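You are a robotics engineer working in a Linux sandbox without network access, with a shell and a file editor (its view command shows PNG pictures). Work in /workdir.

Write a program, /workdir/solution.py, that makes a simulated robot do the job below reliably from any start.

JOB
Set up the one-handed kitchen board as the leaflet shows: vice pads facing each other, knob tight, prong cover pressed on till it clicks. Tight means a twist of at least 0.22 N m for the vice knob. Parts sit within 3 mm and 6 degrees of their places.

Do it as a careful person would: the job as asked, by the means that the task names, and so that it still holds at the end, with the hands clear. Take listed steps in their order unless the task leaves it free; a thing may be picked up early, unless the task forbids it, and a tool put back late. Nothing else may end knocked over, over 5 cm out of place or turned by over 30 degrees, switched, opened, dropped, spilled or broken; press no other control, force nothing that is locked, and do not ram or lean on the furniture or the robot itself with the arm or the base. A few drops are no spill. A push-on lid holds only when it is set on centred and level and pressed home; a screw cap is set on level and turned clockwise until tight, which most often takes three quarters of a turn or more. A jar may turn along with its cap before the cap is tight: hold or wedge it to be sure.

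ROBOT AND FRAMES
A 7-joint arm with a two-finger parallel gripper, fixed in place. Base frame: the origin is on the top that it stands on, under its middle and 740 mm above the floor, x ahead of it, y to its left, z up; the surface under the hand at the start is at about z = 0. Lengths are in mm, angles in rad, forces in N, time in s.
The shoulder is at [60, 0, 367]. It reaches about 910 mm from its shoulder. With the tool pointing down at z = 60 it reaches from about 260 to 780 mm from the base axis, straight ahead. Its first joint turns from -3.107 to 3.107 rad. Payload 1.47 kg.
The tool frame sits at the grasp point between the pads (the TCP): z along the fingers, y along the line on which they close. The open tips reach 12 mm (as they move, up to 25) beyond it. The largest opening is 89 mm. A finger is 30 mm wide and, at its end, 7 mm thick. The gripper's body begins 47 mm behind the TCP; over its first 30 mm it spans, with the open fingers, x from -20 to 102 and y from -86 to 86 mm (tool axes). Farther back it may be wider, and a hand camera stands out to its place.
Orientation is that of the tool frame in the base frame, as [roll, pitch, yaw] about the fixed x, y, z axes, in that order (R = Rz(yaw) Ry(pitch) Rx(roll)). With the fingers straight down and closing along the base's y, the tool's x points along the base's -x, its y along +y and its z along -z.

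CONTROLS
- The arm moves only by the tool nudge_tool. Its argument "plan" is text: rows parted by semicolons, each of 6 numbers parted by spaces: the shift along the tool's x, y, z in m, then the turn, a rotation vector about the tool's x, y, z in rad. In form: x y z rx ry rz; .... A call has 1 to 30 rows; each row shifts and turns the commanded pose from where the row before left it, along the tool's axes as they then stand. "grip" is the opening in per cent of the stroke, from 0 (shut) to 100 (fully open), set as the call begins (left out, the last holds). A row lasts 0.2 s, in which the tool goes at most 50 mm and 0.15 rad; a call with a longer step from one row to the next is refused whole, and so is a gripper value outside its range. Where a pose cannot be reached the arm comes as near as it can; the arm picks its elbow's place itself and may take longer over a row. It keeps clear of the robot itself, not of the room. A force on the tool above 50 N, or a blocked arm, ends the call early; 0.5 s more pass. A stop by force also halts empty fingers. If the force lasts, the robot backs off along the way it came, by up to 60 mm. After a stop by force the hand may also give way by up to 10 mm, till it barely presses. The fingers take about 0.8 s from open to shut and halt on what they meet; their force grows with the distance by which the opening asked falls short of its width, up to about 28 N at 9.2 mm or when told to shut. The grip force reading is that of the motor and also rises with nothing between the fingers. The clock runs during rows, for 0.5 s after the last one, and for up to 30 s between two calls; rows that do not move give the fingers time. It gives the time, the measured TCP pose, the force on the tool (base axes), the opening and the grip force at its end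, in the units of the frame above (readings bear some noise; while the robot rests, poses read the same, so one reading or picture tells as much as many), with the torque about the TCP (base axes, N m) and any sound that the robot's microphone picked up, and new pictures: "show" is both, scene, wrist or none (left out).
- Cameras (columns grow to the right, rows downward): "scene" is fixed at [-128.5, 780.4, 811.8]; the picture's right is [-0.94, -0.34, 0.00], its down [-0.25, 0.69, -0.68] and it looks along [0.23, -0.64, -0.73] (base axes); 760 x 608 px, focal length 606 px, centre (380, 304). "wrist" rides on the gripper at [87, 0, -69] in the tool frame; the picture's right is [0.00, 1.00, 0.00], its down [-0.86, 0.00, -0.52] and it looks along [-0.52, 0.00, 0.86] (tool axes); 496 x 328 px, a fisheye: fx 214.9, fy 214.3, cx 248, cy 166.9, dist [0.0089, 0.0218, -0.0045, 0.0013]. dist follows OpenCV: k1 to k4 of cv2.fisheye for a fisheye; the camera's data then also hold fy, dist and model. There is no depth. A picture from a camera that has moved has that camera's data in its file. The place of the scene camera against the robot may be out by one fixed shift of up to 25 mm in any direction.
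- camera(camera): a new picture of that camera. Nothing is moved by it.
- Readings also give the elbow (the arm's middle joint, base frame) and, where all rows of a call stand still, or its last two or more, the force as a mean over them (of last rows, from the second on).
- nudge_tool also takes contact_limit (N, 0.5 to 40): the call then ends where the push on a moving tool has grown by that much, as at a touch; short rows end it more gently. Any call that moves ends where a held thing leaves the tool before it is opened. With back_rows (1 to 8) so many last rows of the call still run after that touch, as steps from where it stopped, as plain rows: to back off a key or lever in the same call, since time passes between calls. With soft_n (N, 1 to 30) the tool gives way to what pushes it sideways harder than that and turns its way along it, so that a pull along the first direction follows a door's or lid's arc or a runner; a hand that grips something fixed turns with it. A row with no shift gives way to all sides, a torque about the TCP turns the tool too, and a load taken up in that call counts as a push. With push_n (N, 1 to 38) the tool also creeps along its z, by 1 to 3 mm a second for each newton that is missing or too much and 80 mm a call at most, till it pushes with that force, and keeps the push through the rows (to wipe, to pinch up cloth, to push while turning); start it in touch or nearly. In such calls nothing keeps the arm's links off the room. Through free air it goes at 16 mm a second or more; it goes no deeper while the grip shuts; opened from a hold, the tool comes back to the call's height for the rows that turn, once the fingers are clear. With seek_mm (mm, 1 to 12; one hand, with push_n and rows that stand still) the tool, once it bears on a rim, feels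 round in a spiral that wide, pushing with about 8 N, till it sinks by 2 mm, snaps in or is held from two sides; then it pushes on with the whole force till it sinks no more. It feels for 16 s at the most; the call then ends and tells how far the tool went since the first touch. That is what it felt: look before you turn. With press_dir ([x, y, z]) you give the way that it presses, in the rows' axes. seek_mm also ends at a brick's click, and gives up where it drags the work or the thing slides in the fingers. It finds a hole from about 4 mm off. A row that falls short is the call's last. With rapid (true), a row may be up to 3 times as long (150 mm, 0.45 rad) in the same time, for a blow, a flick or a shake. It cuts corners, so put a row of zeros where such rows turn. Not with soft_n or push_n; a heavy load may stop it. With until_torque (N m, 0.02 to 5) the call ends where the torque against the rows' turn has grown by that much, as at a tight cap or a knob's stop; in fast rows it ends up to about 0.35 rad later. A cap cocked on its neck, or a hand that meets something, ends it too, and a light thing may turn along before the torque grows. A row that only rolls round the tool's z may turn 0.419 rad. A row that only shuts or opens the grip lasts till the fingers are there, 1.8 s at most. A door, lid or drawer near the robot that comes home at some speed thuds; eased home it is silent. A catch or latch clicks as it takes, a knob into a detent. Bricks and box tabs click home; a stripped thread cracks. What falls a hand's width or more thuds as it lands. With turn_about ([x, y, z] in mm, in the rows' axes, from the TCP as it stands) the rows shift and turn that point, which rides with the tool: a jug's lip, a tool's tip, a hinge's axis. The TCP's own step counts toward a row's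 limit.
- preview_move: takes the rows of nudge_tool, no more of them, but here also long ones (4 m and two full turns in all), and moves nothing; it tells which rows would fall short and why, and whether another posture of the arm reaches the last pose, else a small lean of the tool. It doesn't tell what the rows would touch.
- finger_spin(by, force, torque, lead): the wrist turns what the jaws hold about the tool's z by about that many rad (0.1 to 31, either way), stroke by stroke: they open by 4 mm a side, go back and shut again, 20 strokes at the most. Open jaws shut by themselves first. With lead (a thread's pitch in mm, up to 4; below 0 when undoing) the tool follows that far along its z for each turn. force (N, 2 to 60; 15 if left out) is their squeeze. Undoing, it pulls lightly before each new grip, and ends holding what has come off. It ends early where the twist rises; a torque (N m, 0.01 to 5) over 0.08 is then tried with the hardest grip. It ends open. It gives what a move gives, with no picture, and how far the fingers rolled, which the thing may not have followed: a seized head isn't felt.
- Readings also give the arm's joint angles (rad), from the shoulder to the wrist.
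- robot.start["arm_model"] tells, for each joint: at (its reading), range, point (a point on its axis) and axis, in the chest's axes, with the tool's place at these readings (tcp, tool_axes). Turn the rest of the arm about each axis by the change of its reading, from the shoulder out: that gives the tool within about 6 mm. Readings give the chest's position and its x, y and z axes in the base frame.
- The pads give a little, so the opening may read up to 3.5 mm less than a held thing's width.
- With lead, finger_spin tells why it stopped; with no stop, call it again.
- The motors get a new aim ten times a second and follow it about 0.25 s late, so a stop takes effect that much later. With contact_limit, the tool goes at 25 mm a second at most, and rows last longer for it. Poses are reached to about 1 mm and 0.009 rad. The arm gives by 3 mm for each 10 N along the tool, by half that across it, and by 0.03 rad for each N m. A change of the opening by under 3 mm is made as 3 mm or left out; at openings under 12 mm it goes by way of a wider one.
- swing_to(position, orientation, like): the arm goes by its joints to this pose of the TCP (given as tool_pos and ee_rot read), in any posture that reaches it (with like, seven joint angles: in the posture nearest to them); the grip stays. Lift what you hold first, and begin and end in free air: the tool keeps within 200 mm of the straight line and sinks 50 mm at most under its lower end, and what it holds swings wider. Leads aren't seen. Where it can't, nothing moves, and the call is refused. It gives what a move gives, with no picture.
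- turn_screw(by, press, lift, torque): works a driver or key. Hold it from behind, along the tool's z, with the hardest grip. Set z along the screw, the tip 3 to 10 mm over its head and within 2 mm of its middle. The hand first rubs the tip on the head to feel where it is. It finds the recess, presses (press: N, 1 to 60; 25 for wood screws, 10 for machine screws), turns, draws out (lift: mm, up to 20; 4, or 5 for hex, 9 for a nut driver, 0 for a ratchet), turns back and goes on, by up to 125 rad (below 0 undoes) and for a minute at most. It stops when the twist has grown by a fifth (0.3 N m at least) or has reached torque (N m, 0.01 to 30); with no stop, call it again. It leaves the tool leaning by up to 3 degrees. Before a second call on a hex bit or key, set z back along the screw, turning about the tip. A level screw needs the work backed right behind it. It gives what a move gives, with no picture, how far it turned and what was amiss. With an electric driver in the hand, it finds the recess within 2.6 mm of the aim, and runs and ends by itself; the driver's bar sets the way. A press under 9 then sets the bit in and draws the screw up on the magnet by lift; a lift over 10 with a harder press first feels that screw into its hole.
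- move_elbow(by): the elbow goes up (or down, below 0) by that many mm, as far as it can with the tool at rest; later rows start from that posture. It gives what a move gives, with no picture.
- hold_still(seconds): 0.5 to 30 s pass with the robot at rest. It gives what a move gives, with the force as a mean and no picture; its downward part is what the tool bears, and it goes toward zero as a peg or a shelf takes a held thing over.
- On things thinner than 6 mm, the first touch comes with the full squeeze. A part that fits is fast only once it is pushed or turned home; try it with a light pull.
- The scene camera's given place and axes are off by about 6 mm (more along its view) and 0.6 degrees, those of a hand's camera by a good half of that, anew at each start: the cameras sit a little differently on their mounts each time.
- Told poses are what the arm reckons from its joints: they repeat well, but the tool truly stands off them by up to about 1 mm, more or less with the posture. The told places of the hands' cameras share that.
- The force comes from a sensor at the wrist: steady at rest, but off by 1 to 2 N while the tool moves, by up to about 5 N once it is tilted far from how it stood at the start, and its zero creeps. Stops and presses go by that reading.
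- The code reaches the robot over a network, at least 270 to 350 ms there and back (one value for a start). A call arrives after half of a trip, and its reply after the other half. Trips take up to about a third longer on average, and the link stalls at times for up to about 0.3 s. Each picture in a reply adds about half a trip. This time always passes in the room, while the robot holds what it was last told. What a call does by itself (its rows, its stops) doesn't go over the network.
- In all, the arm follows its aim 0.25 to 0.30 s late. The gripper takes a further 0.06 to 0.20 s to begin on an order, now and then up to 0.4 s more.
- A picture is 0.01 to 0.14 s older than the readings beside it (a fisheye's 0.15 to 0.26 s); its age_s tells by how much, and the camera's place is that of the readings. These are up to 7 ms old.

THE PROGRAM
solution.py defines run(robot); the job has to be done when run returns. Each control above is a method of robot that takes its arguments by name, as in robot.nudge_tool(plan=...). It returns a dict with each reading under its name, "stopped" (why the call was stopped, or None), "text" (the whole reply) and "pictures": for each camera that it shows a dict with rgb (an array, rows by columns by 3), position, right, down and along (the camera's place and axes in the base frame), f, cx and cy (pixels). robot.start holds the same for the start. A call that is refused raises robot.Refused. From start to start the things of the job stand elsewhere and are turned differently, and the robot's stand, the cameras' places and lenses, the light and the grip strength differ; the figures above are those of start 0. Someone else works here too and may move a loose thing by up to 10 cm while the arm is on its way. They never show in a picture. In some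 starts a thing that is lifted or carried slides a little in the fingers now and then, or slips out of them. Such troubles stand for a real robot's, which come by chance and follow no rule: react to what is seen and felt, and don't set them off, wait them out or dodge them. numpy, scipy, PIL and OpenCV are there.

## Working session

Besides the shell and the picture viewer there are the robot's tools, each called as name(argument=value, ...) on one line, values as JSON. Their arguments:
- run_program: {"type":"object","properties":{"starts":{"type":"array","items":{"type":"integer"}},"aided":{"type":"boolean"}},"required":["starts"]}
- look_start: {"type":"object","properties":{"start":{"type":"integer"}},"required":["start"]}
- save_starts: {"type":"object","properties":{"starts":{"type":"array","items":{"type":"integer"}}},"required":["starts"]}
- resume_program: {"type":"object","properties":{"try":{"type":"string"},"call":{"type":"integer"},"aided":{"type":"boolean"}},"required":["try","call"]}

Start 0 reads:
t: 0.0
tool_pos: [246.6, 290.9, 277.0]
ee_rot: [3.142, 0.0, 3.141]
ft_force: [0.0, 0.0, 0.0]
moment: [0.0, 0.0, 0.0]
grip_width: 88.7
gripper_force: 0.1
joint angles: [0.873, -0.363, 0.124, 2.55, 0.054, 0.953, -2.185]
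elbow: [20.0, -38.1, 658.9]
chest position: [0.1, 0.0, 367.2]
chest axes: [[1.0, 0.0, 0.0], [0.0, 1.0, 0.0], [0.0, 0.0, 1.0]]
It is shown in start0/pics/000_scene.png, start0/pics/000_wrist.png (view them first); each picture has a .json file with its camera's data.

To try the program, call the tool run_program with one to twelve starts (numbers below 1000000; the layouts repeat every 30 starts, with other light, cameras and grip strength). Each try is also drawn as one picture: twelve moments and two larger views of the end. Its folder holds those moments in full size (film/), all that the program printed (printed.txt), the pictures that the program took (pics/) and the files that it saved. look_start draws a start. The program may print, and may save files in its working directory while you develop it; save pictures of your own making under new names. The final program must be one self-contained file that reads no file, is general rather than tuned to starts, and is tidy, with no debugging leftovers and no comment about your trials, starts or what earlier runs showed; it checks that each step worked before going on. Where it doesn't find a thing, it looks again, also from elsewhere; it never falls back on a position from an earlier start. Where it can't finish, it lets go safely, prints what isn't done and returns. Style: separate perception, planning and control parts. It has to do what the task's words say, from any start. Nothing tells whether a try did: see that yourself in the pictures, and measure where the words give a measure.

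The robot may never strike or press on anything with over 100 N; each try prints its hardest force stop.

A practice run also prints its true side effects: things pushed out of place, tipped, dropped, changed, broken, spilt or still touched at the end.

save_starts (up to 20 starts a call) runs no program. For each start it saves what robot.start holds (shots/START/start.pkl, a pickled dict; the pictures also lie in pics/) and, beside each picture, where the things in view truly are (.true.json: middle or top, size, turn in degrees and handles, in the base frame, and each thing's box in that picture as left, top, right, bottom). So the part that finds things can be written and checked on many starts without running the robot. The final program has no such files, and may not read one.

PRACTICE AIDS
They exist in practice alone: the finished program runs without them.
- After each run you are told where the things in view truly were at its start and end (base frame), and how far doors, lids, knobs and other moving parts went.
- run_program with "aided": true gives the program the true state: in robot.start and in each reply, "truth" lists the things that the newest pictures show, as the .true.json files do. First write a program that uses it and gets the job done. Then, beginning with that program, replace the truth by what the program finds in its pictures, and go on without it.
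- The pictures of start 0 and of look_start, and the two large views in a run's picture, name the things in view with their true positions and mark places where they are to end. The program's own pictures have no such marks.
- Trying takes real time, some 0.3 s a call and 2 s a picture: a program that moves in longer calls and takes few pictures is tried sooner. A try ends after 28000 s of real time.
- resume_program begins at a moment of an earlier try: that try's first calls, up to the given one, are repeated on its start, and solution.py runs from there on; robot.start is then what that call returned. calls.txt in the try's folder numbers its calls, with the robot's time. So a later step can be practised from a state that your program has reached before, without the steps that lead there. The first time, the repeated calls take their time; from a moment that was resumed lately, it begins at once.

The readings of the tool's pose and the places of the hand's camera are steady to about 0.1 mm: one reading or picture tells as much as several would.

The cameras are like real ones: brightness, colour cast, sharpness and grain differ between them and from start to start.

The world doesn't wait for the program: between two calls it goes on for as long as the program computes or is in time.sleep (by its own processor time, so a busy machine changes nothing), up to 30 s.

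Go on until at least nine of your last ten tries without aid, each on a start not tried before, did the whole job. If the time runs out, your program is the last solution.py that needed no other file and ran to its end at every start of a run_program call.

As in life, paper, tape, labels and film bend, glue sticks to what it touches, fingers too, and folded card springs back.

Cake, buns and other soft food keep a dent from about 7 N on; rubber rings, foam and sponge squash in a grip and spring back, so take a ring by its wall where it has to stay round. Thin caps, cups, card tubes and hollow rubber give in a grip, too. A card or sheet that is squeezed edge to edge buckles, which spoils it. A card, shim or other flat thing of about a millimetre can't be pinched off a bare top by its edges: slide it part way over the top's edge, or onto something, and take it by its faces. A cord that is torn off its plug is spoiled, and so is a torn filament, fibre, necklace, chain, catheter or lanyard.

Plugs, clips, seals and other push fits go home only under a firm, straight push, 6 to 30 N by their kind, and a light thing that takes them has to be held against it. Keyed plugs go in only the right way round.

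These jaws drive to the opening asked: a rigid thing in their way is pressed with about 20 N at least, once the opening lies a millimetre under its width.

```bash
cd /workdir; ls -laR . | head -50; cat start0/pics/*.json; nproc; python3 -V
```

```text
.:
total 16
drwxr-xr-x  4 agent agent 4096 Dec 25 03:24 .
drwxr-xr-x 22 root  root  4096 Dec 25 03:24 ..
drwxr-xr-x  2 agent agent 4096 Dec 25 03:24 pics
drwxr-xr-x  3 agent agent 4096 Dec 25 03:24 start0

./pics:
total 8
drwxr-xr-x 2 agent agent 4096 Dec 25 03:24 .
drwxr-xr-x 4 agent agent 4096 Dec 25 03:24 ..

./start0:
total 12
drwxr-xr-x 3 agent agent 4096 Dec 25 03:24 .
drwxr-xr-x 4 agent agent 4096 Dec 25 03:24 ..
drwxr-xr-x 2 agent agent 4096 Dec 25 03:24 pics

./start0/pics:
total 992
drwxr-xr-x 2 agent agent   4096 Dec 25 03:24 .
drwxr-xr-x 3 agent agent   4096 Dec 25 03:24 ..
-rw-r--r-- 1 agent agent    196 Jan  1  1970 000_scene.json
-rw-r--r-- 1 agent agent 736959 Jan  1  1970 000_scene.png
-rw-r--r-- 1 agent agent    270 Jan  1  1970 000_wrist.json
-rw-r--r-- 1 agent agent 259954 Jan  1  1970 000_wrist.png
{"position": [-128.5, 780.4, 811.8], "right": [-0.9398, -0.3416, 0.0], "down": [-0.249, 0.6851, -0.6846], "along": [0.2339, -0.6434, -0.7289], "f": 606.3, "cx": 380.0, "cy": 304.0, "age_s": 0.073}{"position": [161.0, 291.1, 346.1], "right": [-0.0002, 1.0, -0.0012], "down": [0.8566, 0.0007, 0.5161], "along": [0.5161, -0.0009, -0.8566], "f": 214.9, "cx": 248.0, "cy": 166.9, "fy": 214.3, "dist": [0.0089, 0.0218, -0.0045, 0.0013], "model": "fisheye", "age_s": 0.164}2
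Python 3.13.15
```

View /workdir/start0/pics/000_scene.png

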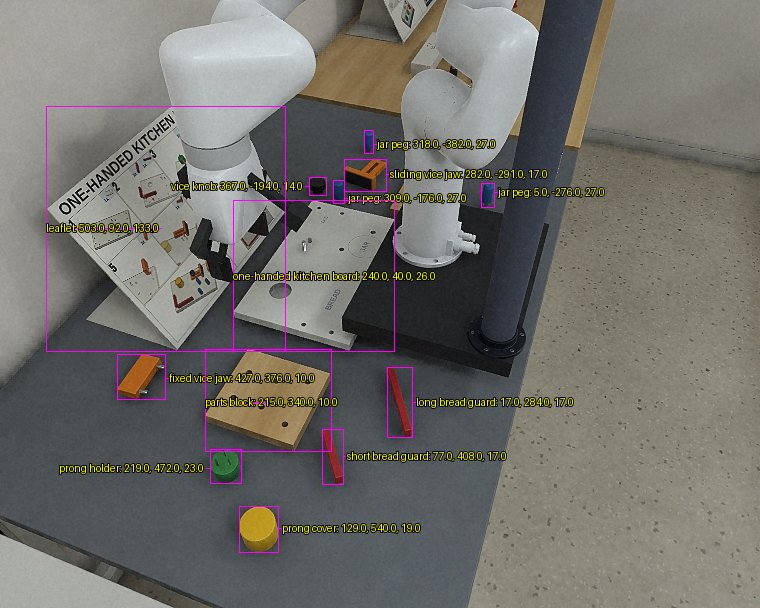

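View /workdir/start0/pics/000_wrist.png

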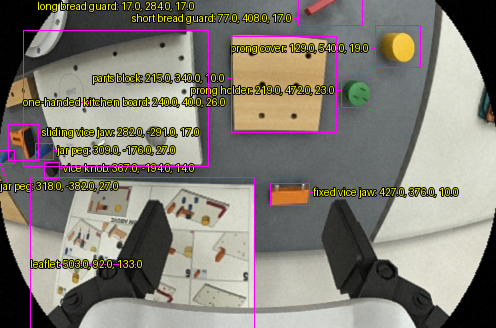

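save_starts(starts=[0,1,2,3,4,5,6,7,8,9,10,11,12,13,14,15,16,17,18,19])

```text
shots/0: start.pkl, pics/000_scene.true.json, pics/000_wrist.true.json
shots/1: start.pkl, pics/000_scene.true.json, pics/000_wrist.true.json
shots/2: start.pkl, pics/000_scene.true.json, pics/000_wrist.true.json
shots/3: start.pkl, pics/000_scene.true.json, pics/000_wrist.true.json
shots/4: start.pkl, pics/000_scene.true.json, pics/000_wrist.true.json
shots/5: start.pkl, pics/000_scene.true.json, pics/000_wrist.true.json
shots/6: start.pkl, pics/000_scene.true.json, pics/000_wrist.true.json
shots/7: start.pkl, pics/000_scene.true.json, pics/000_wrist.true.json
shots/8: start.pkl, pics/000_scene.true.json, pics/000_wrist.true.json
shots/9: start.pkl, pics/000_scene.true.json, pics/000_wrist.true.json
shots/10: start.pkl, pics/000_scene.true.json, pics/000_wrist.true.json
shots/11: start.pkl, pics/000_scene.true.json, pics/000_wrist.true.json
shots/12: start.pkl, pics/000_scene.true.json, pics/000_wrist.true.json
shots/13: start.pkl, pics/000_scene.true.json, pics/000_wrist.true.json
shots/14: start.pkl, pics/000_scene.true.json, pics/000_wrist.true.json
shots/15: start.pkl, pics/000_scene.true.json, pics/000_wrist.true.json
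shots/16: start.pkl, pics/000_scene.true.json, pics/000_wrist.true.json
shots/17: start.pkl, pics/000_scene.true.json, pics/000_wrist.true.json
shots/18: start.pkl, pics/000_scene.true.json, pics/000_wrist.true.json
shots/19: start.pkl, pics/000_scene.true.json, pics/000_wrist.true.json
```

look_start(start=1)

```text
t: 0.0
tool_pos: [446.4, 122.1, 302.7]
ee_rot: [3.141, 0.0, 3.141]
ft_force: [0.0, 0.0, 0.0]
moment: [0.0, 0.0, 0.0]
grip_width: 88.8
gripper_force: 0.0
joint angles: [1.625, -0.552, -1.175, 2.283, -0.555, 1.157, -2.386]
elbow: [116.2, -132.9, 627.0]
chest position: [0.1, -0.2, 366.9]
chest axes: [[1.0, 0.0, 0.0], [0.0, 1.0, 0.0], [0.0, 0.0, 1.0]]
pictures: runs/002_start1/pics/000_scene.png, runs/002_start1/pics/000_wrist.png
```

```bash
cd /workdir; ls -R shots/0 runs; cat shots/0/pics/000_scene.true.json; echo; cat shots/0/pics/000_wrist.true.json; python3 -c "
import pickle
s=pickle.load(open('shots/0/start.pkl','rb'))
for k,v in s.items():
    if k!='pictures': print(k,v)
    else:
        for c,p in v.items(): print(c,{a:(b if a!='rgb' else b.shape) for a,b in p.items()})
"; pip list 2>/dev/null
```

```text
runs:
002_start1

runs/002_start1:
pics

runs/002_start1/pics:
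000_scene.json
000_scene.png
000_wrist.json
000_wrist.png

shots/0:
pics
start.pkl

shots/0/pics:
000_scene.json
000_scene.png
000_scene.true.json
000_wrist.json
000_wrist.png
000_wrist.true.json
{"time_s": 0.0, "things": [{"name": "long bread guard", "centre": [17.0, 284.0, 17.0], "size": [120.0, 12.0, 33.0], "yaw": -58.0, "tilt": 0, "foot_top_z": [0.0, 33.0], "box": [387, 367, 412, 437]}, {"name": "short bread guard", "centre": [77.0, 408.0, 17.0], "size": [80.0, 12.0, 33.0], "yaw": -53.0, "tilt": 0, "foot_top_z": [0.0, 33.0], "box": [322, 429, 343, 484]}, {"name": "prong holder", "centre": [219.0, 472.0, 23.0], "size": [40.0, 40.0, 45.0], "yaw": -157.0, "tilt": 0, "foot_top_z": [0.0, 45.0], "box": [210, 449, 241, 483]}, {"name": "fixed vice jaw", "centre": [427.0, 376.0, 10.0], "size": [76.0, 19.0, 47.0], "yaw": 93.0, "tilt": 90, "foot_top_z": [0.0, 19.0], "box": [117, 354, 165, 399]}, {"name": "sliding vice jaw", "centre": [282.0, -291.0, 17.0], "size": [101.0, 76.0, 34.0], "yaw": 80.0, "tilt": 0, "foot_top_z": [0.0, 34.0], "box": [344, 159, 386, 191]}, {"name": "jar peg", "centre": [318.0, -382.0, 27.0], "size": [22.0, 22.0, 54.0], "yaw": -17.0, "tilt": 0, "foot_top_z": [0.0, 54.0], "box": [364, 130, 373, 153]}, {"name": "jar peg", "centre": [5.0, -276.0, 27.0], "size": [22.0, 22.0, 54.0], "yaw": -101.0, "tilt": 0, "foot_top_z": [0.0, 54.0], "box": [481, 183, 494, 207]}, {"name": "jar peg", "centre": [309.0, -176.0, 27.0], "size": [22.0, 22.0, 54.0], "yaw": 95.0, "tilt": 0, "foot_top_z": [0.0, 54.0], "box": [333, 180, 344, 203]}, {"name": "prong cover", "centre": [129.0, 540.0, 19.0], "size": [48.0, 48.0, 37.0], "yaw": 157.0, "tilt": 0, "foot_top_z": [0.0, 37.0], "box": [239, 506, 278, 552]}, {"name": "vice knob", "centre": [367.0, -194.0, 14.0], "size": [36.0, 36.0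, 27.0], "yaw": 4.0, "tilt": 0, "foot_top_z": [0.0, 27.0], "box": [309, 177, 326, 195]}, {"name": "parts block", "centre": [215.0, 340.0, 10.0], "size": [140.0, 150.0, 20.0], "yaw": -90.0, "tilt": 0, "foot_top_z": [0.0, 20.0], "box": [205, 349, 331, 451]}, {"name": "one-handed kitchen board", "centre": [240.0, 40.0, 26.0], "size": [340.0, 220.0, 51.0], "yaw": -90.0, "tilt": 0, "foot_top_z": [0.0, 51.0], "box": [233, 200, 394, 351]}, {"name": "leaflet", "centre": [503.0, 92.0, 133.0], "size": [420.0, 193.0, 265.0], "yaw": -91.0, "tilt": 0, "foot_top_z": [0.0, 265.0], "box": [46, 106, 285, 351]}]}
{"time_s": 0.0, "things": [{"name": "long bread guard", "centre": [17.0, 284.0, 17.0], "size": [120.0, 12.0, 33.0], "yaw": -58.0, "tilt": 0, "foot_top_z": [0.0, 33.0], "box": [201, -68, 287, -18]}, {"name": "short bread guard", "centre": [77.0, 408.0, 17.0], "size": [80.0, 12.0, 33.0], "yaw": -53.0, "tilt": 0, "foot_top_z": [0.0, 33.0], "box": [298, -24, 362, 25]}, {"name": "prong holder", "centre": [219.0, 472.0, 23.0], "size": [40.0, 40.0, 45.0], "yaw": -157.0, "tilt": 0, "foot_top_z": [0.0, 45.0], "box": [341, 79, 371, 107]}, {"name": "fixed vice jaw", "centre": [427.0, 376.0, 10.0], "size": [76.0, 19.0, 47.0], "yaw": 93.0, "tilt": 90, "foot_top_z": [0.0, 19.0], "box": [270, 183, 309, 205]}, {"name": "sliding vice jaw", "centre": [282.0, -291.0, 17.0], "size": [101.0, 76.0, 34.0], "yaw": 80.0, "tilt": 0, "foot_top_z": [0.0, 34.0], "box": [8, 124, 38, 160]}, {"name": "jar peg", "centre": [318.0, -382.0, 27.0], "size": [22.0, 22.0, 54.0], "yaw": -17.0, "tilt": 0, "foot_top_z": [0.0, 54.0], "box": [-2, 150, 14, 163]}, {"name": "jar peg", "centre": [5.0, -276.0, 27.0], "size": [22.0, 22.0, 54.0], "yaw": -101.0, "tilt": 0, "foot_top_z": [0.0, 54.0]}, {"name": "jar peg", "centre": [309.0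, -176.0, 27.0], "size": [22.0, 22.0, 54.0], "yaw": 95.0, "tilt": 0, "foot_top_z": [0.0, 54.0], "box": [35, 143, 53, 159]}, {"name": "prong cover", "centre": [129.0, 540.0, 19.0], "size": [48.0, 48.0, 37.0], "yaw": 157.0, "tilt": 0, "foot_top_z": [0.0, 37.0], "box": [375, 25, 420, 67]}, {"name": "vice knob", "centre": [367.0, -194.0, 14.0], "size": [36.0, 36.0, 27.0], "yaw": 4.0, "tilt": 0, "foot_top_z": [0.0, 27.0], "box": [44, 162, 59, 178]}, {"name": "parts block", "centre": [215.0, 340.0, 10.0], "size": [140.0, 150.0, 20.0], "yaw": -90.0, "tilt": 0, "foot_top_z": [0.0, 20.0], "box": [231, 36, 336, 132]}, {"name": "one-handed kitchen board", "centre": [240.0, 40.0, 26.0], "size": [340.0, 220.0, 51.0], "yaw": -90.0, "tilt": 0, "foot_top_z": [0.0, 51.0], "box": [23, 30, 208, 166]}, {"name": "leaflet", "centre": [503.0, 92.0, 133.0], "size": [420.0, 193.0, 265.0], "yaw": -91.0, "tilt": 0, "foot_top_z": [0.0, 265.0], "box": [30, 177, 254, 346]}]}stopped None
text t: 0.0
tool_pos: [246.6, 290.9, 277.0]
ee_rot: [3.142, 0.0, 3.141]
ft_force: [0.0, 0.0, 0.0]
moment: [0.0, 0.0, 0.0]
grip_width: 88.7
gripper_force: 0.1
joint angles: [0.873, -0.363, 0.124, 2.55, 0.054, 0.953, -2.185]
elbow: [20.0, -38.1, 658.9]
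chest position: [0.1, 0.0, 367.2]
chest axes: [[1.0, 0.0, 0.0], [0.0, 1.0, 0.0], [0.0, 0.0, 1.0]]
t 0.0
tool_pos [246.6, 290.9, 277.0]
ee_rot [3.142, 0.0, 3.141]
ft_force [0.0, 0.0, 0.0]
moment [0.0, 0.0, 0.0]
grip_width 88.7
gripper_force 0.1
joint angles [0.873, -0.363, 0.124, 2.55, 0.054, 0.953, -2.185]
elbow [20.0, -38.1, 658.9]
chest position [0.1, 0.0, 367.2]
chest axes [[1.0, 0.0, 0.0], [0.0, 1.0, 0.0], [0.0, 0.0, 1.0]]
scene {'position': array([-128.5,  780.4,  811.8]), 'right': array([-0.9398, -0.3416,  0.    ]), 'down': array([-0.249 ,  0.6851, -0.6846]), 'along': array([ 0.2339, -0.6434, -0.7289]), 'f': 606.3, 'cx': 380.0, 'cy': 304.0, 'age_s': 0.073, 'rgb': (608, 760, 3)}
wrist {'position': array([161. , 291.1, 346.1]), 'right': array([-2.0e-04,  1.0e+00, -1.2e-03]), 'down': array([8.566e-01, 7.000e-04, 5.161e-01]), 'along': array([ 0.5161, -0.0009, -0.8566]), 'f': 214.9, 'cx': 248.0, 'cy': 166.9, 'fy': 214.3, 'dist': array([ 0.0089,  0.0218, -0.0045,  0.0013]), 'model': 'fisheye', 'age_s': 0.164, 'rgb': (328, 496, 3)}
arm_model {'at': [0.87197, -0.36233, 0.12305, 2.54993, 0.05376, 0.95278, -2.18498], 'range': [[-3.05433, 3.05433], [-2.02458, 2.05949], [-3.05433, 3.05433], [-0.05236, 3.15905], [-3.05433, 3.05433], [-1.65806, 3.10669], [-3.05433, 3.05433]], 'point': [[60.0, 0.0, 0.0], [60.0, 0.0, 0.0], [-6.8, -79.5, 274.0], [19.6, -38.1, 292.5], [203.0, 229.0, 156.9], [203.0, 229.0, 156.9], [246.8, 291.0, 59.9]], 'axis': [[0.0, 0.0, 1.0], [-0.7656, 0.6433, 0.0], [-0.228, -0.2713, 0.9351], [-0.8337, 0.5505, -0.0435], [0.4697, 0.6656, -0.58], [-0.8169, 0.5767, 0.0002], [-0.0005, -0.0004, -1.0]], 'slides': [False, False, False, False, False, False, False], 'tcp': [246.7, 291.0, -89.9], 'tool_axes': [[-1.0, 0.0004, 0.0005], [0.0004, 1.0, -0.0004], [-0.0005, -0.0004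, -1.0]]}
```

View /workdir/runs/002_start1/pics/000_scene.png

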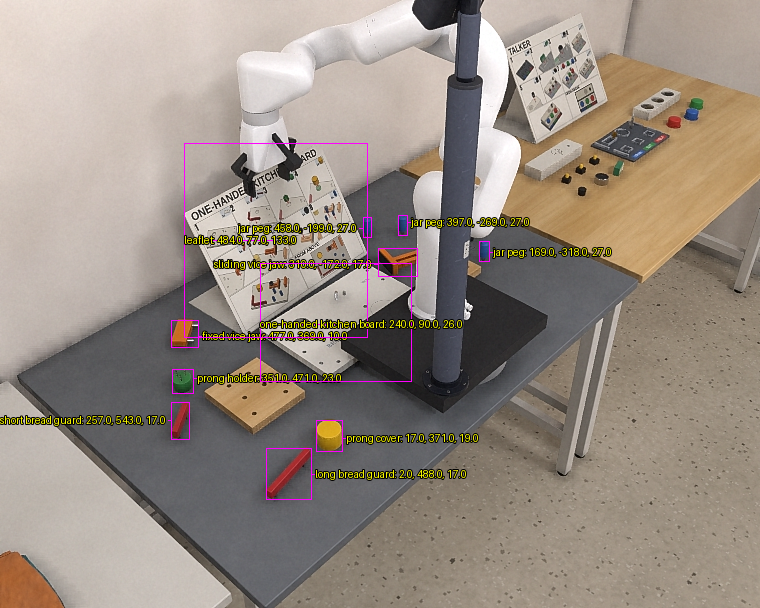

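View /workdir/runs/002_start1/pics/000_wrist.png

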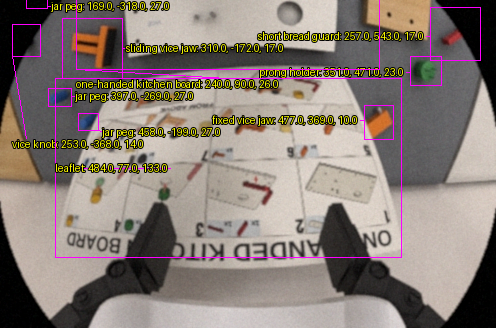

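```bash
cd /workdir; mkdir -p v; python3 -c "
import json,glob,pickle
import numpy as np, cv2
for i in range(20):
    t=json.load(open(f'shots/{i}/pics/000_scene.true.json'))['things']
    t2=json.load(open(f'shots/{i}/pics/000_wrist.true.json'))['things']
    s=pickle.load(open(f'shots/{i}/start.pkl','rb'))
    print('---',i,s['tool_pos'],s['ee_rot'],s['pictures']['scene']['position'],s['pictures']['scene']['f'],s['pictures']['wrist']['f'])
    seen=set()
    for x in t+t2:
        k=(x['name'],tuple(x['centre']))
        if k in seen: continue
        seen.add(k)
        print('   ',x['name'],x['centre'],x['size'],x['yaw'],x['tilt'])
ims=[cv2.imread(f'shots/{i}/pics/000_scene.png') for i in range(20)]
for k in range(5):
    cv2.imwrite(f'v/sc{k}.png',np.vstack([np.hstack(ims[4*k:4*k+2]),np.hstack(ims[4*k+2:4*k+4])]))
" > v/layouts.txt; head -120 v/layouts.txt
```

```text
--- 0 [246.6, 290.9, 277.0] [3.142, 0.0, 3.141] [-128.5  780.4  811.8] 606.3 214.9
    long bread guard [17.0, 284.0, 17.0] [120.0, 12.0, 33.0] -58.0 0
    short bread guard [77.0, 408.0, 17.0] [80.0, 12.0, 33.0] -53.0 0
    prong holder [219.0, 472.0, 23.0] [40.0, 40.0, 45.0] -157.0 0
    fixed vice jaw [427.0, 376.0, 10.0] [76.0, 19.0, 47.0] 93.0 90
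    sliding vice jaw [282.0, -291.0, 17.0] [101.0, 76.0, 34.0] 80.0 0
    jar peg [318.0, -382.0, 27.0] [22.0, 22.0, 54.0] -17.0 0
    jar peg [5.0, -276.0, 27.0] [22.0, 22.0, 54.0] -101.0 0
    jar peg [309.0, -176.0, 27.0] [22.0, 22.0, 54.0] 95.0 0
    prong cover [129.0, 540.0, 19.0] [48.0, 48.0, 37.0] 157.0 0
    vice knob [367.0, -194.0, 14.0] [36.0, 36.0, 27.0] 4.0 0
    parts block [215.0, 340.0, 10.0] [140.0, 150.0, 20.0] -90.0 0
    one-handed kitchen board [240.0, 40.0, 26.0] [340.0, 220.0, 51.0] -90.0 0
    leaflet [503.0, 92.0, 133.0] [420.0, 193.0, 265.0] -91.0 0
--- 1 [446.4, 122.1, 302.7] [3.141, 0.0, 3.141] [-797.1 1123.8 1194.2] 835.2 214.9
    long bread guard [2.0, 488.0, 17.0] [120.0, 12.0, 33.0] -79.0 0
    short bread guard [257.0, 543.0, 17.0] [80.0, 12.0, 33.0] -52.0 0
    prong holder [351.0, 471.0, 23.0] [40.0, 40.0, 45.0] 172.0 0
    fixed vice jaw [477.0, 369.0, 10.0] [76.0, 19.0, 47.0] 132.0 90
    sliding vice jaw [310.0, -172.0, 17.0] [101.0, 76.0, 34.0] 71.0 0
    jar peg [458.0, -199.0, 27.0] [22.0, 22.0, 54.0] 94.0 0
    jar peg [169.0, -318.0, 27.0] [22.0, 22.0, 54.0] 44.0 0
    jar peg [397.0, -269.0, 27.0] [22.0, 22.0, 54.0] -155.0 0
    prong cover [17.0, 371.0, 19.0] [48.0, 48.0, 37.0] -110.0 0
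    vice knob [253.0, -368.0, 14.0] [36.0, 36.0, 27.0] 30.0 0
    leaflet [484.0, 77.0, 133.0] [420.0, 193.0, 265.0] -87.0 0
    one-handed kitchen board [240.0, 90.0, 26.0] [340.0, 220.0, 51.0] -90.0 0
--- 2 [443.9, -129.4, 285.0] [3.141, 0.0, 3.14] [  -22.5 -1134.    688.7] 617.0 214.9
    long bread guard [379.0, 5.0, 20.0] [120.0, 12.0, 33.0] 32.0 5
    short bread guard [261.0, 164.0, 17.0] [80.0, 12.0, 33.0] 37.0 0
    prong holder [252.0, 235.0, 23.0] [40.0, 40.0, 45.0] 85.0 0
    fixed vice jaw [101.0, -168.0, 10.0] [76.0, 19.0, 47.0] 168.0 90
    sliding vice jaw [304.0, -561.0, 17.0] [101.0, 76.0, 34.0] 140.0 0
    jar peg [175.0, -552.0, 11.0] [22.0, 22.0, 54.0] -109.0 90
    jar peg [197.0, -793.0, 27.0] [22.0, 22.0, 54.0] -55.0 0
    jar peg [126.0, -695.0, 27.0] [22.0, 22.0, 54.0] 117.0 0
    prong cover [515.0, 107.0, 19.0] [48.0, 48.0, 37.0] 57.0 0
    vice knob [434.0, -554.0, 14.0] [36.0, 36.0, 27.0] 88.0 0
    leaflet [542.0, -287.0, 133.0] [420.0, 193.0, 265.0] -88.0 0
    one-handed kitchen board [290.0, -310.0, 26.0] [340.0, 220.0, 51.0] -90.0 0
    parts block [262.0, 40.0, 10.0] [140.0, 150.0, 20.0] -96.0 0
--- 3 [518.0, 130.1, 256.0] [-3.141, 0.0, 3.141] [-652.5  987.1 1475.8] 835.2 214.9
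    long bread guard [86.0, 563.0, 17.0] [120.0, 12.0, 33.0] -45.0 0
    short bread guard [38.0, 358.0, 17.0] [80.0, 12.0, 33.0] -167.0 0
    prong holder [223.0, 666.0, 23.0] [40.0, 40.0, 45.0] -167.0 0
    fixed vice jaw [435.0, 461.0, 10.0] [76.0, 19.0, 47.0] 146.0 90
    sliding vice jaw [459.0, -111.0, 17.0] [101.0, 76.0, 34.0] -58.0 0
    jar peg [369.0, -23.0, 27.0] [22.0, 22.0, 54.0] 115.0 0
    jar peg [144.0, -263.0, 27.0] [22.0, 22.0, 54.0] -106.0 0
    jar peg [320.0, -66.0, 27.0] [22.0, 22.0, 54.0] 80.0 0
    prong cover [293.0, 615.0, 19.0] [48.0, 48.0, 37.0] -162.0 0
    vice knob [276.0, -261.0, 14.0] [36.0, 36.0, 27.0] -155.0 0
    leaflet [569.0, 190.0, 133.0] [420.0, 193.0, 265.0] -90.0 0
    one-handed kitchen board [290.0, 190.0, 26.0] [340.0, 220.0, 51.0] -90.0 0
--- 4 [397.3, 171.9, 359.1] [-3.141, 0.0, 3.141] [-271.6 -516.6  929.4] 696.5 214.9
    long bread guard [222.0, 409.0, 17.0] [120.0, 12.0, 33.0] 102.0 0
    short bread guard [383.0, 197.0, 17.0] [80.0, 12.0, 33.0] 72.0 0
    prong holder [410.0, 283.0, 23.0] [40.0, 40.0, 45.0] 34.0 0
    fixed vice jaw [432.0, -75.0, 10.0] [76.0, 19.0, 47.0] -91.0 90
    sliding vice jaw [483.0, -439.0, 17.0] [101.0, 76.0, 34.0] 133.0 0
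    jar peg [231.0, -335.0, 27.0] [22.0, 22.0, 54.0] -54.0 0
    jar peg [111.0, -380.0, 11.0] [22.0, 22.0, 54.0] 7.0 90
    jar peg [354.0, -585.0, 27.0] [22.0, 22.0, 54.0] -179.0 0
    prong cover [24.0, 334.0, 19.0] [48.0, 48.0, 37.0] 51.0 0
    vice knob [179.0, -467.0, 14.0] [36.0, 36.0, 27.0] 118.0 0
    parts block [265.0, 190.0, 10.0] [140.0, 150.0, 20.0] -90.0 0
    leaflet [573.0, -112.0, 133.0] [420.0, 193.0, 265.0] -90.0 0
--- 5 [421.8, -249.3, 301.6] [-3.141, 0.0, -3.141] [559.6 709.1 945.8] 718.4 214.9
    long bread guard [692.0, 190.0, 17.0] [120.0, 12.0, 33.0] -133.0 0
    short bread guard [719.0, 310.0, 17.0] [80.0, 12.0, 33.0] -168.0 0
    prong holder [320.0, 282.0, 23.0] [40.0, 40.0, 45.0] -80.0 0
    fixed vice jaw [527.0, 346.0, 10.0] [76.0, 19.0, 47.0] 144.0 90
    sliding vice jaw [266.0, -251.0, 17.0] [101.0, 76.0, 34.0] -145.0 0
    jar peg [98.0, -255.0, 27.0] [22.0, 22.0, 54.0] -98.0 0
    jar peg [315.0, -336.0, 27.0] [22.0, 22.0, 54.0] 60.0 0
    jar peg [27.0, -216.0, 27.0] [22.0, 22.0, 54.0] -56.0 0
    prong cover [803.0, 184.0, 19.0] [48.0, 48.0, 37.0] -86.0 0
    vice knob [154.0, -281.0, 14.0] [36.0, 36.0, 27.0] 101.0 0
    leaflet [582.0, -176.0, 133.0] [420.0, 193.0, 265.0] -132.0 0
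    one-handed kitchen board [410.0, 0.0, 26.0] [340.0, 220.0, 51.0] -135.0 0
    parts block [156.0, -148.0, 10.0] [150.0, 50.0, 20.0] -135.0 0
--- 6 [460.9, 39.8, 304.4] [3.141, 0.0, 3.14] [920.1 164.2 860.1] 639.3 214.9
    long bread guard [616.0, -425.0, 17.0] [120.0, 12.0, 33.0] -56.0 0
    short bread guard [689.0, -79.0, 17.0] [80.0, 12.0, 33.0] -99.0 0
    prong holder [734.0, -368.0, 23.0] [40.0, 40.0, 45.0] 173.0 0
    fixed vice jaw [826.0, -210.0, 10.0] [76.0, 19.0, 47.0] 65.0 90
    sliding vice jaw [4.0, -373.0, 17.0] [101.0, 76.0, 34.0] -48.0 0
    jar peg [-9.0, -272.0, 27.0] [22.0, 22.0, 54.0] -105.0 0
    jar peg [61.0, -279.0, 27.0] [22.0, 22.0, 54.0] 7.0 0
    jar peg [-94.0, -298.0, 27.0] [22.0, 22.0, 54.0] -62.0 0
    prong cover [444.0, -92.0, 19.0] [48.0, 48.0, 37.0] -122.0 0
    vice knob [-130.0, -239.0, 14.0] [36.0, 36.0, 27.0] -57.0 0
    parts block [590.0, -265.0, 10.0] [140.0, 150.0, 20.0] 180.0 0
--- 7 [465.2, 261.9, 314.3] [-3.141, 0.002, 3.14] [-436.9 -760.3  984.6] 835.2 214.9
    long bread guard [136.0, 461.0, 17.0] [120.0, 12.0, 33.0] -71.0 0
    short bread guard [50.0, 293.0, 17.0] [80.0, 12.0, 33.0] 45.0 0
    prong holder [184.0, 575.0, 23.0] [40.0, 40.0, 45.0] 80.0 0
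    fixed vice jaw [431.0, 369.0, 10.0] [76.0, 19.0, 47.0] -33.0 90
    sliding vice jaw [437.0, -272.0, 17.0] [101.0, 76.0, 34.0] -65.0 0
    jar peg [237.0, -395.0, 27.0] [22.0, 22.0, 54.0] -103.0 0
    jar peg [324.0, -396.0, 27.0] [22.0, 22.0, 54.0] 4.0 0
    jar peg [141.0, -239.0, 27.0] [22.0, 22.0, 54.0] -24.0 0
    prong cover [367.0, 459.0, 19.0] [48.0, 48.0, 37.0] -82.0 0
    vice knob [302.0, -212.0, 14.0] [36.0, 36.0, 27.0] -34.0 0
    leaflet [532.0, 37.0, 133.0] [420.0, 193.0, 265.0] -92.0 0
    parts block [265.0, 340.0, 10.0] [140.0, 150.0, 20.0] -90.0 0
    one-handed kitchen board [290.0, 40.0, 26.0] [340.0, 220.0, 51.0] -90.0 0
--- 8 [485.6, 222.6, 280.4] [3.141, 0.0, -3.142] [-173.5 1106.3  969.9] 833.7 214.9
    long bread guard [446.0, 393.0, 17.0] [120.0, 12.0, 33.0] -127.0 0
    short bread guard [267.0, 561.0, 17.0] [80.0, 12.0, 33.0] -46.0 0
    prong holder [99.0, 397.0, 23.0] [40.0, 40.0, 45.0] 53.0 0
    fixed vice jaw [218.0, 473.0, 10.0] [76.0, 19.0, 47.0] -89.0 90
    sliding vice jaw [432.0, -253.0, 17.0] [101.0, 76.0, 34.0] -85.0 0
    jar peg [298.0, -324.0, 27.0] [22.0, 22.0, 54.0] 140.0 0
    jar peg [375.0, -413.0, 27.0] [22.0, 22.0, 54.0] -125.0 0
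    jar peg [311.0, -198.0, 27.0] [22.0, 22.0, 54.0] -75.0 0
    prong cover [396.0, 509.0, 19.0] [48.0, 48.0, 37.0] -15.0 0
    vice knob [342.0, -257.0, 14.0] [36.0, 36.0, 27.0] -45.0 0
    leaflet [569.0, 40.0, 133.0] [420.0, 193.0, 265.0] -90.0 0
    parts block [265.0, 340.0, 10.0] [140.0, 150.0, 20.0] -90.0 0
```

View /workdir/v/sc0.png

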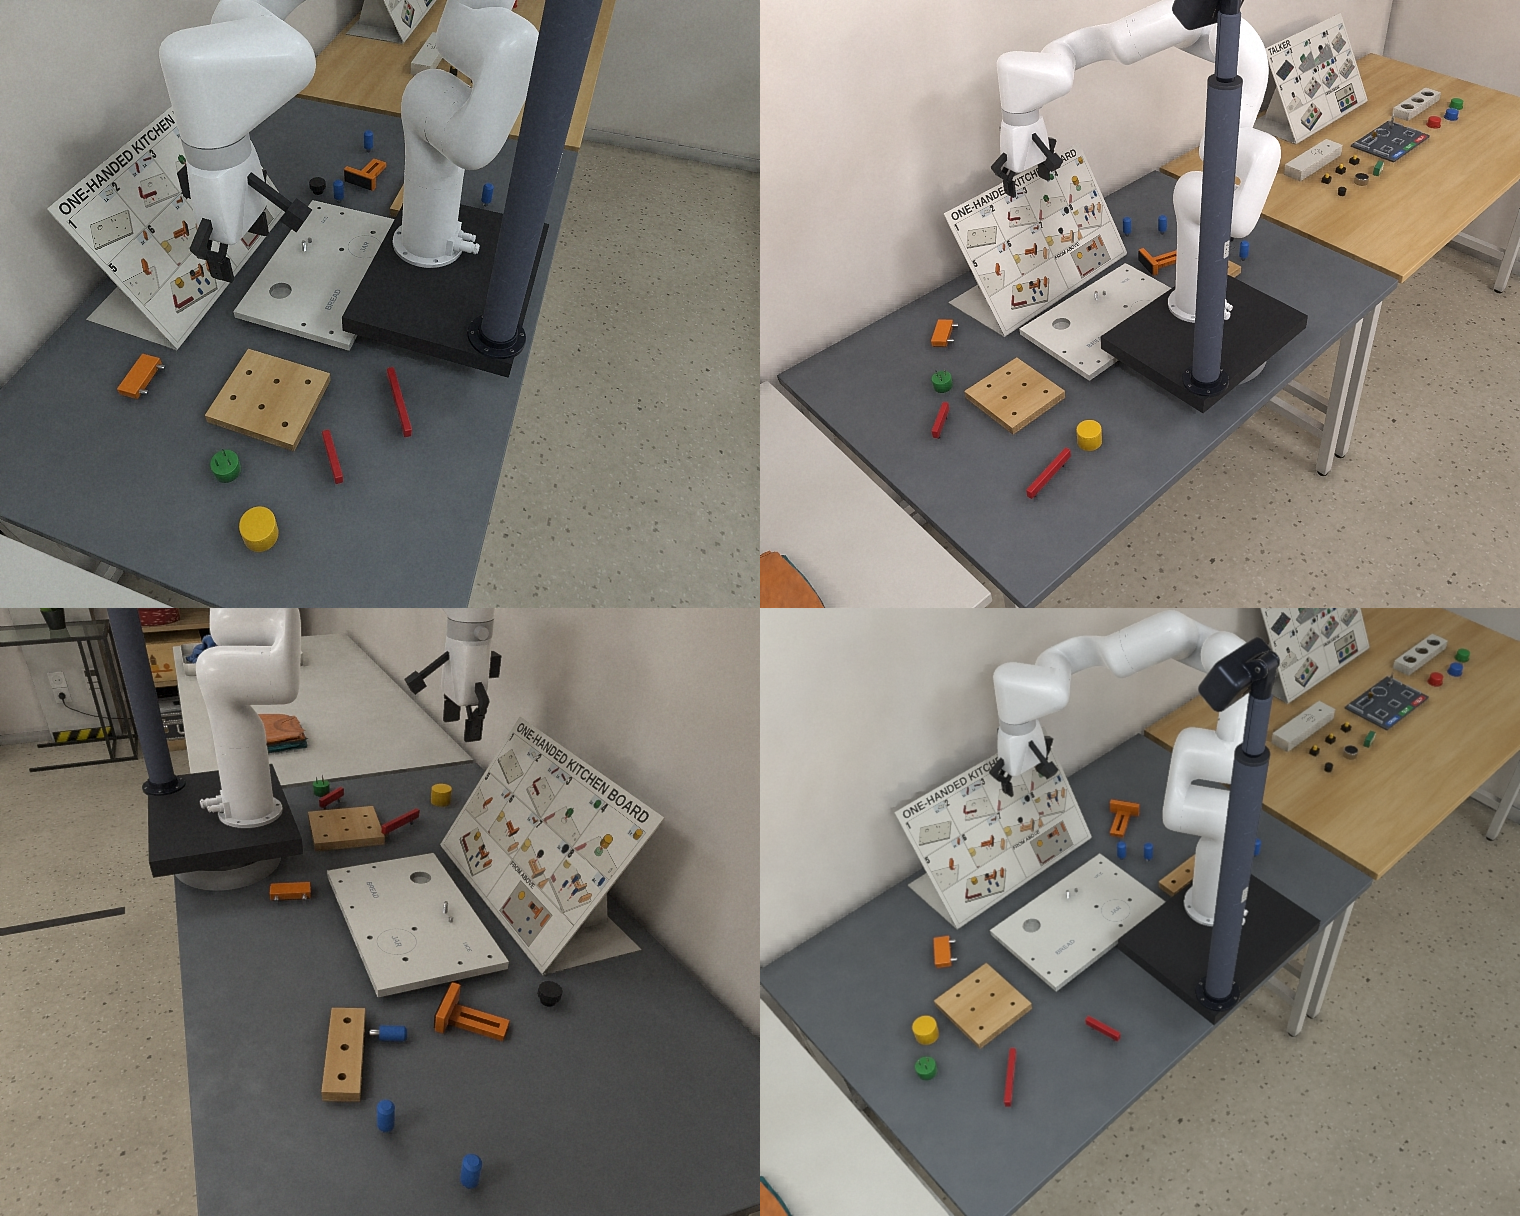

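save_starts(starts=[20,21,22,23,24,25,26,27,28,29])

```text
shots/20: start.pkl, pics/000_scene.true.json, pics/000_wrist.true.json
shots/21: start.pkl, pics/000_scene.true.json, pics/000_wrist.true.json
shots/22: start.pkl, pics/000_scene.true.json, pics/000_wrist.true.json
shots/23: start.pkl, pics/000_scene.true.json, pics/000_wrist.true.json
shots/24: start.pkl, pics/000_scene.true.json, pics/000_wrist.true.json
shots/25: start.pkl, pics/000_scene.true.json, pics/000_wrist.true.json
shots/26: start.pkl, pics/000_scene.true.json, pics/000_wrist.true.json
shots/27: start.pkl, pics/000_scene.true.json, pics/000_wrist.true.json
shots/28: start.pkl, pics/000_scene.true.json, pics/000_wrist.true.json
shots/29: start.pkl, pics/000_scene.true.json, pics/000_wrist.true.json
```

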